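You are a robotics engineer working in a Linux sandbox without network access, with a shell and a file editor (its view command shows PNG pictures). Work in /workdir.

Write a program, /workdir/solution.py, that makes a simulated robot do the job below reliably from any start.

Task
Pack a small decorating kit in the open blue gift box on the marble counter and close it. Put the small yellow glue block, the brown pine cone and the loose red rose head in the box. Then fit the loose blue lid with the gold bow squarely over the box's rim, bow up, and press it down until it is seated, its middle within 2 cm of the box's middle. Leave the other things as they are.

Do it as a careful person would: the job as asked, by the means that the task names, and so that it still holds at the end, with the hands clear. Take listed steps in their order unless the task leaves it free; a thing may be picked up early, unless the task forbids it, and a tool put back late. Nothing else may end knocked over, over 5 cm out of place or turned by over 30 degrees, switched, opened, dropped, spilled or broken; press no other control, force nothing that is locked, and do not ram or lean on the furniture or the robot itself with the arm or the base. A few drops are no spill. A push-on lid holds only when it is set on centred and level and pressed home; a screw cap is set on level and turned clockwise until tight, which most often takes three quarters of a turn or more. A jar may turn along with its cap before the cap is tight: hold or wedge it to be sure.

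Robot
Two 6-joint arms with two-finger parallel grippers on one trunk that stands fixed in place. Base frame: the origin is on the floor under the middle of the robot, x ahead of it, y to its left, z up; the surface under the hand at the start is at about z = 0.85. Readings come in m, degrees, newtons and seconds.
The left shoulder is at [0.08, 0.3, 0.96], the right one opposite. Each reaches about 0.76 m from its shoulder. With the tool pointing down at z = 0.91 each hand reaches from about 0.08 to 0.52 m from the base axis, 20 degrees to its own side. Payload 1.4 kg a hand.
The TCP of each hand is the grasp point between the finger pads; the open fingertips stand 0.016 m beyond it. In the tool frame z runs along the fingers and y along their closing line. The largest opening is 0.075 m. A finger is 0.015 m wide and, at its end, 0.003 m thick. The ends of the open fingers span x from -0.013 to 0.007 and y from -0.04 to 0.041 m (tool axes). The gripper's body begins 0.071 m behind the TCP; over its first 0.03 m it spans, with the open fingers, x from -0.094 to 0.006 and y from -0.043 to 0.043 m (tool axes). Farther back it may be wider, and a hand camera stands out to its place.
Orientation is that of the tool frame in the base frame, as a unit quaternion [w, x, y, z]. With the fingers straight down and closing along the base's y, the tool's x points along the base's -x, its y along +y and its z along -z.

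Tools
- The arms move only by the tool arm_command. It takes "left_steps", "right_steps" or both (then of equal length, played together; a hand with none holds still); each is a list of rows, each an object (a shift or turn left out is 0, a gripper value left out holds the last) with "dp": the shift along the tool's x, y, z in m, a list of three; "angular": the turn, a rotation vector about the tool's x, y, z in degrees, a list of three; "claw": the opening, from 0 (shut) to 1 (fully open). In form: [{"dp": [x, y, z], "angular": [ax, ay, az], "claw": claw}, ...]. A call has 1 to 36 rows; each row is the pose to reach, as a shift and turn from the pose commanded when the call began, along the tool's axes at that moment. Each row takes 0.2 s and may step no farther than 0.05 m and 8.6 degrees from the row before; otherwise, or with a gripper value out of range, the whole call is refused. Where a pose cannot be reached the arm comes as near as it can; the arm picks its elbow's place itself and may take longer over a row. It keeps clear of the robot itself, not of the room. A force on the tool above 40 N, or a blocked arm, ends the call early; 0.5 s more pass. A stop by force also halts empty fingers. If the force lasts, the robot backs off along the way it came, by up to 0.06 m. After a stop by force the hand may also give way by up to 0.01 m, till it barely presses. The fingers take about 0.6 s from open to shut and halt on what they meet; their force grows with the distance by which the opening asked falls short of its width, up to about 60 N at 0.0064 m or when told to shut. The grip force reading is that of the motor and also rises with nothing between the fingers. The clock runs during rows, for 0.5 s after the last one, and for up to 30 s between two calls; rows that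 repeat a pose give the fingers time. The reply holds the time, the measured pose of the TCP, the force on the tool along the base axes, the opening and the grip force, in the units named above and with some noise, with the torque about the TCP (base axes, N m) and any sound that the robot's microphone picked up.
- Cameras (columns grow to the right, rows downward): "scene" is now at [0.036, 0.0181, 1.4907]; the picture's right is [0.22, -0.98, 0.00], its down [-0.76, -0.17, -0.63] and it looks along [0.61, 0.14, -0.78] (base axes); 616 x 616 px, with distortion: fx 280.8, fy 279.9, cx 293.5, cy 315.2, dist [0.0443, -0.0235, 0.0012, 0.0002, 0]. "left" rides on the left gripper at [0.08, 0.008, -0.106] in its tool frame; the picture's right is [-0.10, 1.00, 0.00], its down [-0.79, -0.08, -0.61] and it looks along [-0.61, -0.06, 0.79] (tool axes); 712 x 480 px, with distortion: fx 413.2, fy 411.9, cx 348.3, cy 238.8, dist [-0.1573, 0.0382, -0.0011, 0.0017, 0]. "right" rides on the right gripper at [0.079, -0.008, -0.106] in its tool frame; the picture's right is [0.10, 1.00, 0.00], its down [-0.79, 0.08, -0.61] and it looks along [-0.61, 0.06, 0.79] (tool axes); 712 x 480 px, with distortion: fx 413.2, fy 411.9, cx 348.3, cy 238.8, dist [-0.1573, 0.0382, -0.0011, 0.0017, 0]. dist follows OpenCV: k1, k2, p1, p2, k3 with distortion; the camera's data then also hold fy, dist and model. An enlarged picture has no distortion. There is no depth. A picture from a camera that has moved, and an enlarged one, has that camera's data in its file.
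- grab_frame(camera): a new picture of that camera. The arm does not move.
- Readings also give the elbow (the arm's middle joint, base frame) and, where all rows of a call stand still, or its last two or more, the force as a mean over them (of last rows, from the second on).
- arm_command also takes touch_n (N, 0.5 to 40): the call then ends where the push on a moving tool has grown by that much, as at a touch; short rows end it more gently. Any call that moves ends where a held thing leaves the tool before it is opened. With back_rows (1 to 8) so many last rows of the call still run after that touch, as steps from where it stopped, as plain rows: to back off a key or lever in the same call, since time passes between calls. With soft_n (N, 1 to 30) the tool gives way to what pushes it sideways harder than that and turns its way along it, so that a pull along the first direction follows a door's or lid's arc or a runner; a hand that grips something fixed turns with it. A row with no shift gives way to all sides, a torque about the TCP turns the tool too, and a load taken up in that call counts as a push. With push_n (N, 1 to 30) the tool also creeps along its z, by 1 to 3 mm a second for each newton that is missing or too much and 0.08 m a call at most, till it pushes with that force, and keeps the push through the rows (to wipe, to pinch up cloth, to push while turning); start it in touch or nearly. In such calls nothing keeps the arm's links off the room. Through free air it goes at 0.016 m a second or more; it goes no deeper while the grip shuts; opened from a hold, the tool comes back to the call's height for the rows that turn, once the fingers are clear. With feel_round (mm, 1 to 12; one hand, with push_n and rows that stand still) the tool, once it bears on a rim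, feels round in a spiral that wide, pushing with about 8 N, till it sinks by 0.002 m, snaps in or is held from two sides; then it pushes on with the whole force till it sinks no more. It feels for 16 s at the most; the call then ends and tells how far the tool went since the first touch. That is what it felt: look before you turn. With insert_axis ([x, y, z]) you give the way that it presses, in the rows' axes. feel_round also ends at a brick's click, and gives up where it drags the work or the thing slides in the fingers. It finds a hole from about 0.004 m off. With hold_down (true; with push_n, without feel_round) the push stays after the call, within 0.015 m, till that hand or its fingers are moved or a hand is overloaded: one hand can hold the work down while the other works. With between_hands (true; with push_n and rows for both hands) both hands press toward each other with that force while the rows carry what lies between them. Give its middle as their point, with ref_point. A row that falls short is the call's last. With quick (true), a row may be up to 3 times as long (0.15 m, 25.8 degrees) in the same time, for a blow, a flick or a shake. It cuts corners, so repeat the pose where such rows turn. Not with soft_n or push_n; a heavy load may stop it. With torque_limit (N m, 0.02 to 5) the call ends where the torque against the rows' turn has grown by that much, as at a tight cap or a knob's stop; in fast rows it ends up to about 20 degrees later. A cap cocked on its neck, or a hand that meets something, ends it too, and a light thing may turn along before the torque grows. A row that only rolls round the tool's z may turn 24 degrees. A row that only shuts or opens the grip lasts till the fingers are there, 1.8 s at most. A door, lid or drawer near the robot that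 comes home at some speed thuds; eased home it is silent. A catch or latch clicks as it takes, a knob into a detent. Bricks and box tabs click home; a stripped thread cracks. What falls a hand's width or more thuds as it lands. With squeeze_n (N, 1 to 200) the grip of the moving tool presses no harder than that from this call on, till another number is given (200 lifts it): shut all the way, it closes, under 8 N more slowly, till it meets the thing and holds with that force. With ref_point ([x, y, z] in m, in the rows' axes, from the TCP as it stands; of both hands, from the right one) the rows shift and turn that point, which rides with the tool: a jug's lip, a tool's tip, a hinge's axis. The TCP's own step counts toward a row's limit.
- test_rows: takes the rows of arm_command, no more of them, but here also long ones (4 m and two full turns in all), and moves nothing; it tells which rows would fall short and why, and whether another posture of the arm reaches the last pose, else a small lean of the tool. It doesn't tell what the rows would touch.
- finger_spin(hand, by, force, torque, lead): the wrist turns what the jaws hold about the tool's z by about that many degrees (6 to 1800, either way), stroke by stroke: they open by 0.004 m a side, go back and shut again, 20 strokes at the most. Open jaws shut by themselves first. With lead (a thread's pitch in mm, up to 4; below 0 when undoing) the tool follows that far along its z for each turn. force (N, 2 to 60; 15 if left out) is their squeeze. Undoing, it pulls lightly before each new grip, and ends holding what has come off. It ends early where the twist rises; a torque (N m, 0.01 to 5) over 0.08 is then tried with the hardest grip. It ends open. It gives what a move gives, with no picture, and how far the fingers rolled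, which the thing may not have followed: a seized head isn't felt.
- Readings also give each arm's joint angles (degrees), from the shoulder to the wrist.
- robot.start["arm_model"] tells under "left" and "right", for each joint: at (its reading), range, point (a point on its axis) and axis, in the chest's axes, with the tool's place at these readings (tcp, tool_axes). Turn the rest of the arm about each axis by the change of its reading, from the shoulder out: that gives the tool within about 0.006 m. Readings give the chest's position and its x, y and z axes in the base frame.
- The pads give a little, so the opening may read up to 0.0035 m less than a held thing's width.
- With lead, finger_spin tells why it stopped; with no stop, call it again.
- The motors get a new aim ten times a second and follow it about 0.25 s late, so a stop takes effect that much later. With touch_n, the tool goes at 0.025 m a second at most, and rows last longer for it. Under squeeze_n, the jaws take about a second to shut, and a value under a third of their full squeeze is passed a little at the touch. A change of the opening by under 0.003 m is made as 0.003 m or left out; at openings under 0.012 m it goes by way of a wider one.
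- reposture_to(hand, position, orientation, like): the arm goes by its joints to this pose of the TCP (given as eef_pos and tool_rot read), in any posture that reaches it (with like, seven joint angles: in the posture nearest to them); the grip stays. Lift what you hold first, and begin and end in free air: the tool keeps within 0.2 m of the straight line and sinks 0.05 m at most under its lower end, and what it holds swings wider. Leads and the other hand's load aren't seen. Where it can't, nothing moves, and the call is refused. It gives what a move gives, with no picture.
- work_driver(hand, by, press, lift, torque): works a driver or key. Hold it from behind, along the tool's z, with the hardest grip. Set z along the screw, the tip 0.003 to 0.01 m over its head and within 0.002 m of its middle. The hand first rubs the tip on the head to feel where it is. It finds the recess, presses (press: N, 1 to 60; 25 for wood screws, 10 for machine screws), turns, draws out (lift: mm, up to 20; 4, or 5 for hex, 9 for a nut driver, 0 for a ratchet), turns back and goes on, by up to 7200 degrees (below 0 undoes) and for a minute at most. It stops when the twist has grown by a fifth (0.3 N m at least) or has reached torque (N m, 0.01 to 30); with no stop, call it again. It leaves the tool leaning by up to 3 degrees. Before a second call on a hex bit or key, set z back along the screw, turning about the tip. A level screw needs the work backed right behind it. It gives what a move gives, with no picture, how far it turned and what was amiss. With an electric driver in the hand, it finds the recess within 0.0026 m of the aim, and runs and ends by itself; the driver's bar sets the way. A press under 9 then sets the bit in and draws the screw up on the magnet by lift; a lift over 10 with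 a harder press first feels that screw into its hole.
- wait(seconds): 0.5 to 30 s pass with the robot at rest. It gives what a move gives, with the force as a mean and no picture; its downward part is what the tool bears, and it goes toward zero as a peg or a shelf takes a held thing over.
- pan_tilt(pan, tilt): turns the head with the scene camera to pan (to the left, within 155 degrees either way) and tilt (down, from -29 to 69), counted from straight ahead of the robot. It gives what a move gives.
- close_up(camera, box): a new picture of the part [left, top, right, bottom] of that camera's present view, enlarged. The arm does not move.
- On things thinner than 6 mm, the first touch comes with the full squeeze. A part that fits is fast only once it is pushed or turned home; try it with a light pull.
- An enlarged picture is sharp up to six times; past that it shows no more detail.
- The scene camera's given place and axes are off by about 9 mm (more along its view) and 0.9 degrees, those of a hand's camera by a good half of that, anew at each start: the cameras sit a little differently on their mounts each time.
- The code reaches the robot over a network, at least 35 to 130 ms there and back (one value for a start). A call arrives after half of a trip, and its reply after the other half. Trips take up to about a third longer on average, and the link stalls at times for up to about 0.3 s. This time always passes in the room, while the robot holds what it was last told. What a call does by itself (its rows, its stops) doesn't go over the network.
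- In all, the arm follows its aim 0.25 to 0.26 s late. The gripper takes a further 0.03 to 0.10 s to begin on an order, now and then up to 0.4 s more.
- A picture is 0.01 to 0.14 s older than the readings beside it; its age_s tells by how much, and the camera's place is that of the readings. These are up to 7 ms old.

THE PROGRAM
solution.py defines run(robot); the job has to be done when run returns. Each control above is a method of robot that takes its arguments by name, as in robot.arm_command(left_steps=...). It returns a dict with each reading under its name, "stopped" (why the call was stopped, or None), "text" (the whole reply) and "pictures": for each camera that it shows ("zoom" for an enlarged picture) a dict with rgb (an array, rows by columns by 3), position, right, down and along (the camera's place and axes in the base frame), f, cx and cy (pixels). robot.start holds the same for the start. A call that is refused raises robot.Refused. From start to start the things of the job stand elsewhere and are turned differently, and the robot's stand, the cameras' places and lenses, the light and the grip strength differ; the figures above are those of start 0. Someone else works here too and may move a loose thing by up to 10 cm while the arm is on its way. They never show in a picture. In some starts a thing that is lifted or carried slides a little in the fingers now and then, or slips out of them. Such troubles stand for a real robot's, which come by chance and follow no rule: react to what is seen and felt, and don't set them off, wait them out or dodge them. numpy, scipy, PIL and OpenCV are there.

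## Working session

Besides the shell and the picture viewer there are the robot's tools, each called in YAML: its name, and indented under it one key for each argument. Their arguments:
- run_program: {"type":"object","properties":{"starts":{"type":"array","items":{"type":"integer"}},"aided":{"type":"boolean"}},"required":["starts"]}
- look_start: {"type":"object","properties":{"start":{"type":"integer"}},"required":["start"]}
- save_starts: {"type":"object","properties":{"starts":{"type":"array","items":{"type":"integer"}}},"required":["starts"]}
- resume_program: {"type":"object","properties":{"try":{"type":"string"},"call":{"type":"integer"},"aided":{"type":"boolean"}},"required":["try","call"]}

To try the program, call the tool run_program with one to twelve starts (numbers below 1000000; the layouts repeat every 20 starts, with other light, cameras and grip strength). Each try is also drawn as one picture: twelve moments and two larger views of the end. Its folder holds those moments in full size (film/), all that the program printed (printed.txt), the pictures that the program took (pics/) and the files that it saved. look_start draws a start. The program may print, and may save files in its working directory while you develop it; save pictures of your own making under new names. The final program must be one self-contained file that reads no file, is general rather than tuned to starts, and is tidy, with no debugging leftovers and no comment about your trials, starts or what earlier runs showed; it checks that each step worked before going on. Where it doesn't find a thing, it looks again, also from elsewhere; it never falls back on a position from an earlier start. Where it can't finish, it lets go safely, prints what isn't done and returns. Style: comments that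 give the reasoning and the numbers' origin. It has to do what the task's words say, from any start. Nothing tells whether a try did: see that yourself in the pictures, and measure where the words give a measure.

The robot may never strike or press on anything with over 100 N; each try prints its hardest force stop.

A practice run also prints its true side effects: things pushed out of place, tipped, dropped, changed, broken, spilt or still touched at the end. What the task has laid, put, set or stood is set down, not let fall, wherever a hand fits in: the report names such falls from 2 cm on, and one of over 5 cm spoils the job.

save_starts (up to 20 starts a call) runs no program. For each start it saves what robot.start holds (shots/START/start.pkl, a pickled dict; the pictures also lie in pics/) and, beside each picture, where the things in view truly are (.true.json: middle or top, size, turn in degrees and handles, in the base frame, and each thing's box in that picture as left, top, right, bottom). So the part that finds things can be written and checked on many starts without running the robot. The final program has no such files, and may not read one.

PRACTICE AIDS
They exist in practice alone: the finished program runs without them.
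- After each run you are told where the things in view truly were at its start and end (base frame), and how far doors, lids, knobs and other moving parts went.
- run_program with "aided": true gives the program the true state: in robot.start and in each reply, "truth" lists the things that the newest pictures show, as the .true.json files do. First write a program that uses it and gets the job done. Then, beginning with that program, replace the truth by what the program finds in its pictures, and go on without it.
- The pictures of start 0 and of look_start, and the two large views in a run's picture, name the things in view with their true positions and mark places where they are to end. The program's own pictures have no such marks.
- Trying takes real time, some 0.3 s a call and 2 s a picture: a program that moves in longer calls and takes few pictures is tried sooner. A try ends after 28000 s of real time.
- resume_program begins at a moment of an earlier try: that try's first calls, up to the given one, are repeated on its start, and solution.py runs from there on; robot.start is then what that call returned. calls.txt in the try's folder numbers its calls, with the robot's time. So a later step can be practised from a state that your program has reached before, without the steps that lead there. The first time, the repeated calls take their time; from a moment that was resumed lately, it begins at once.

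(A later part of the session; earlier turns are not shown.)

View /workdir/tmp/m.png

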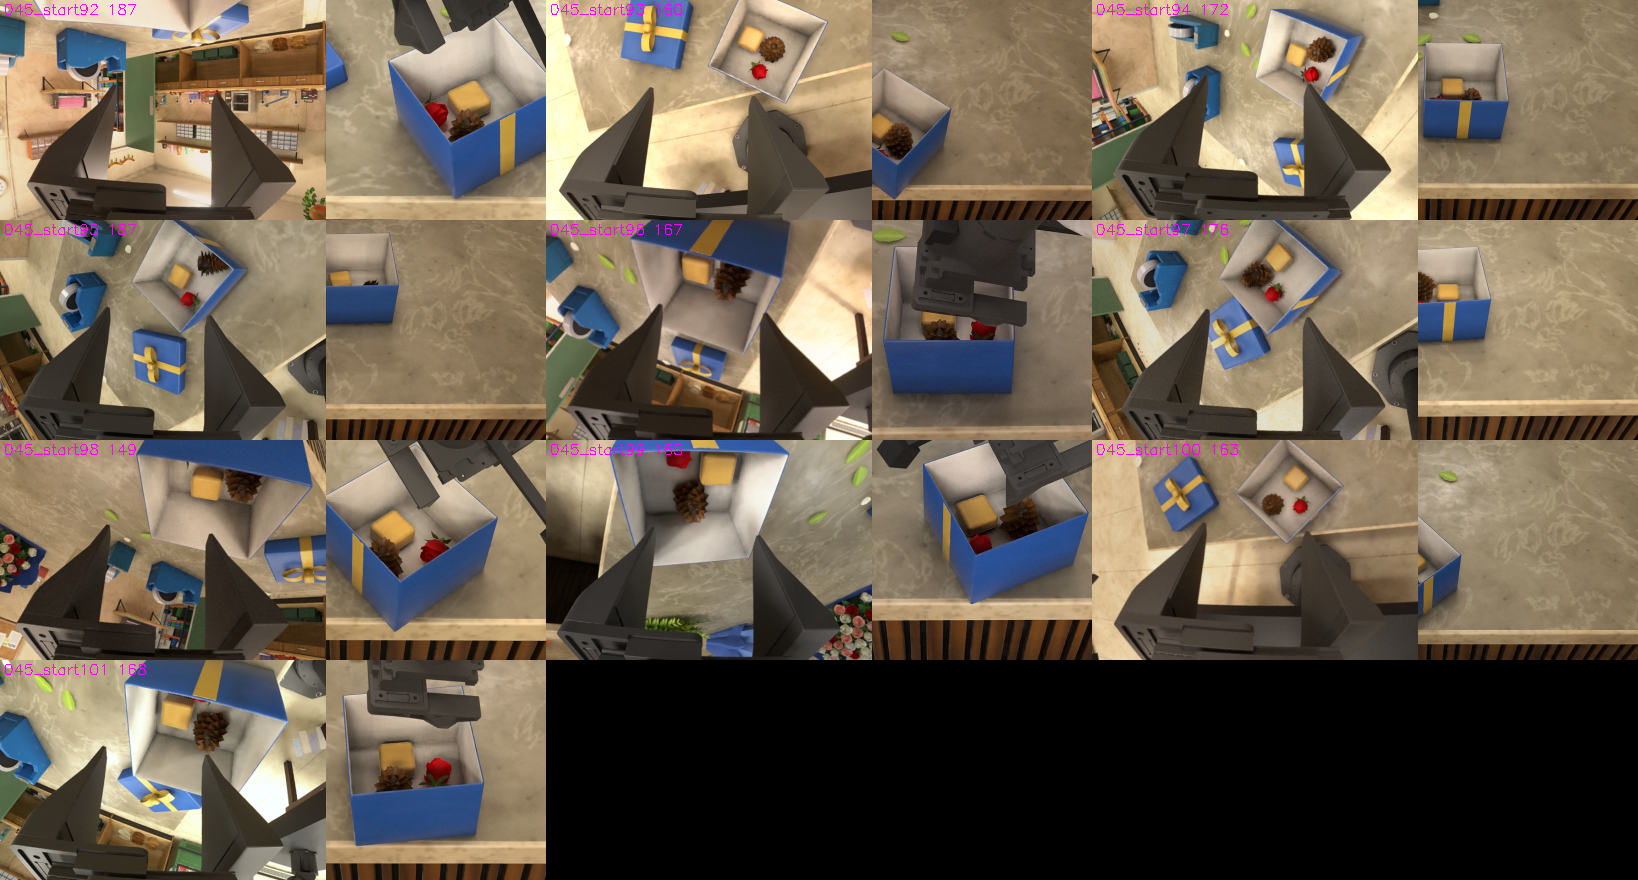

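View /workdir/tmp/m2.png

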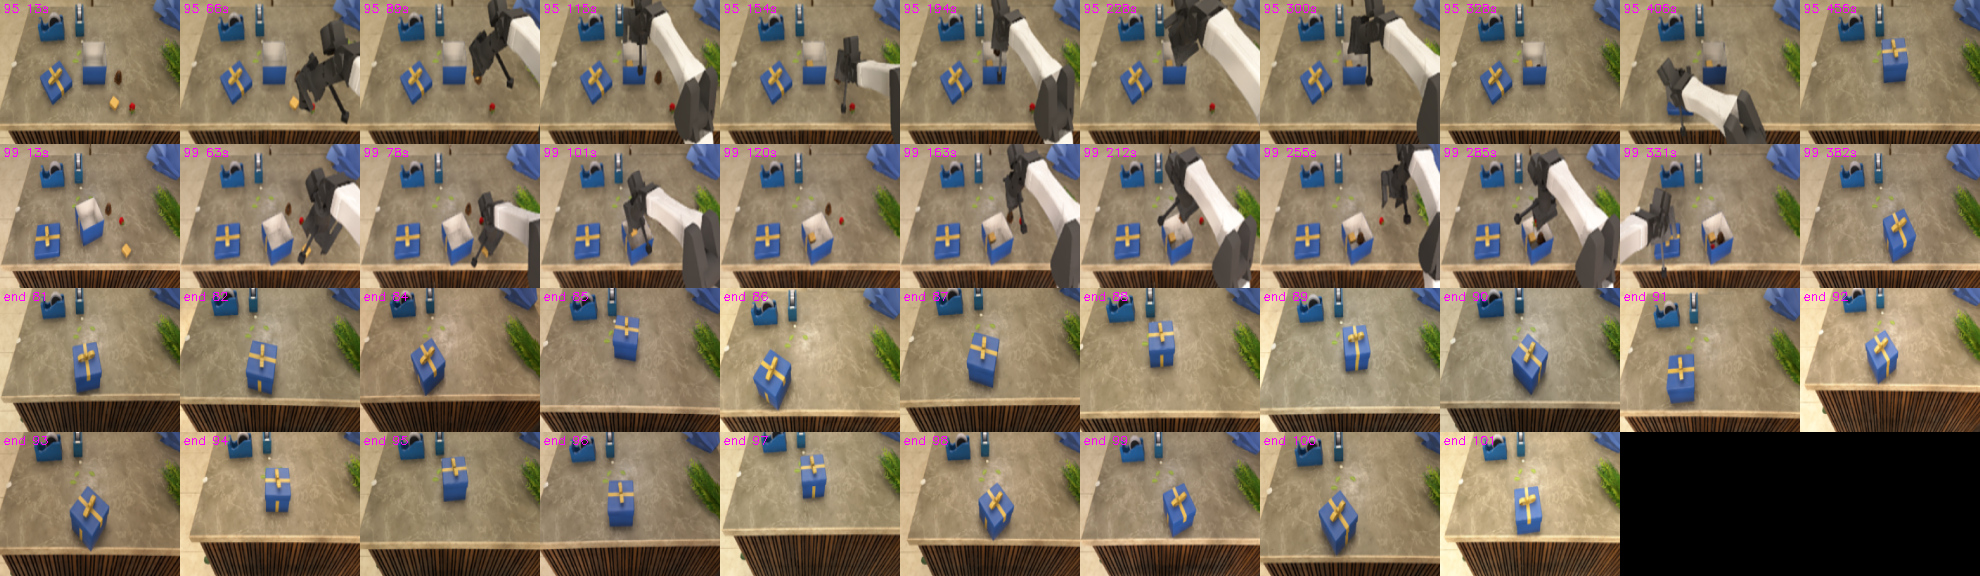

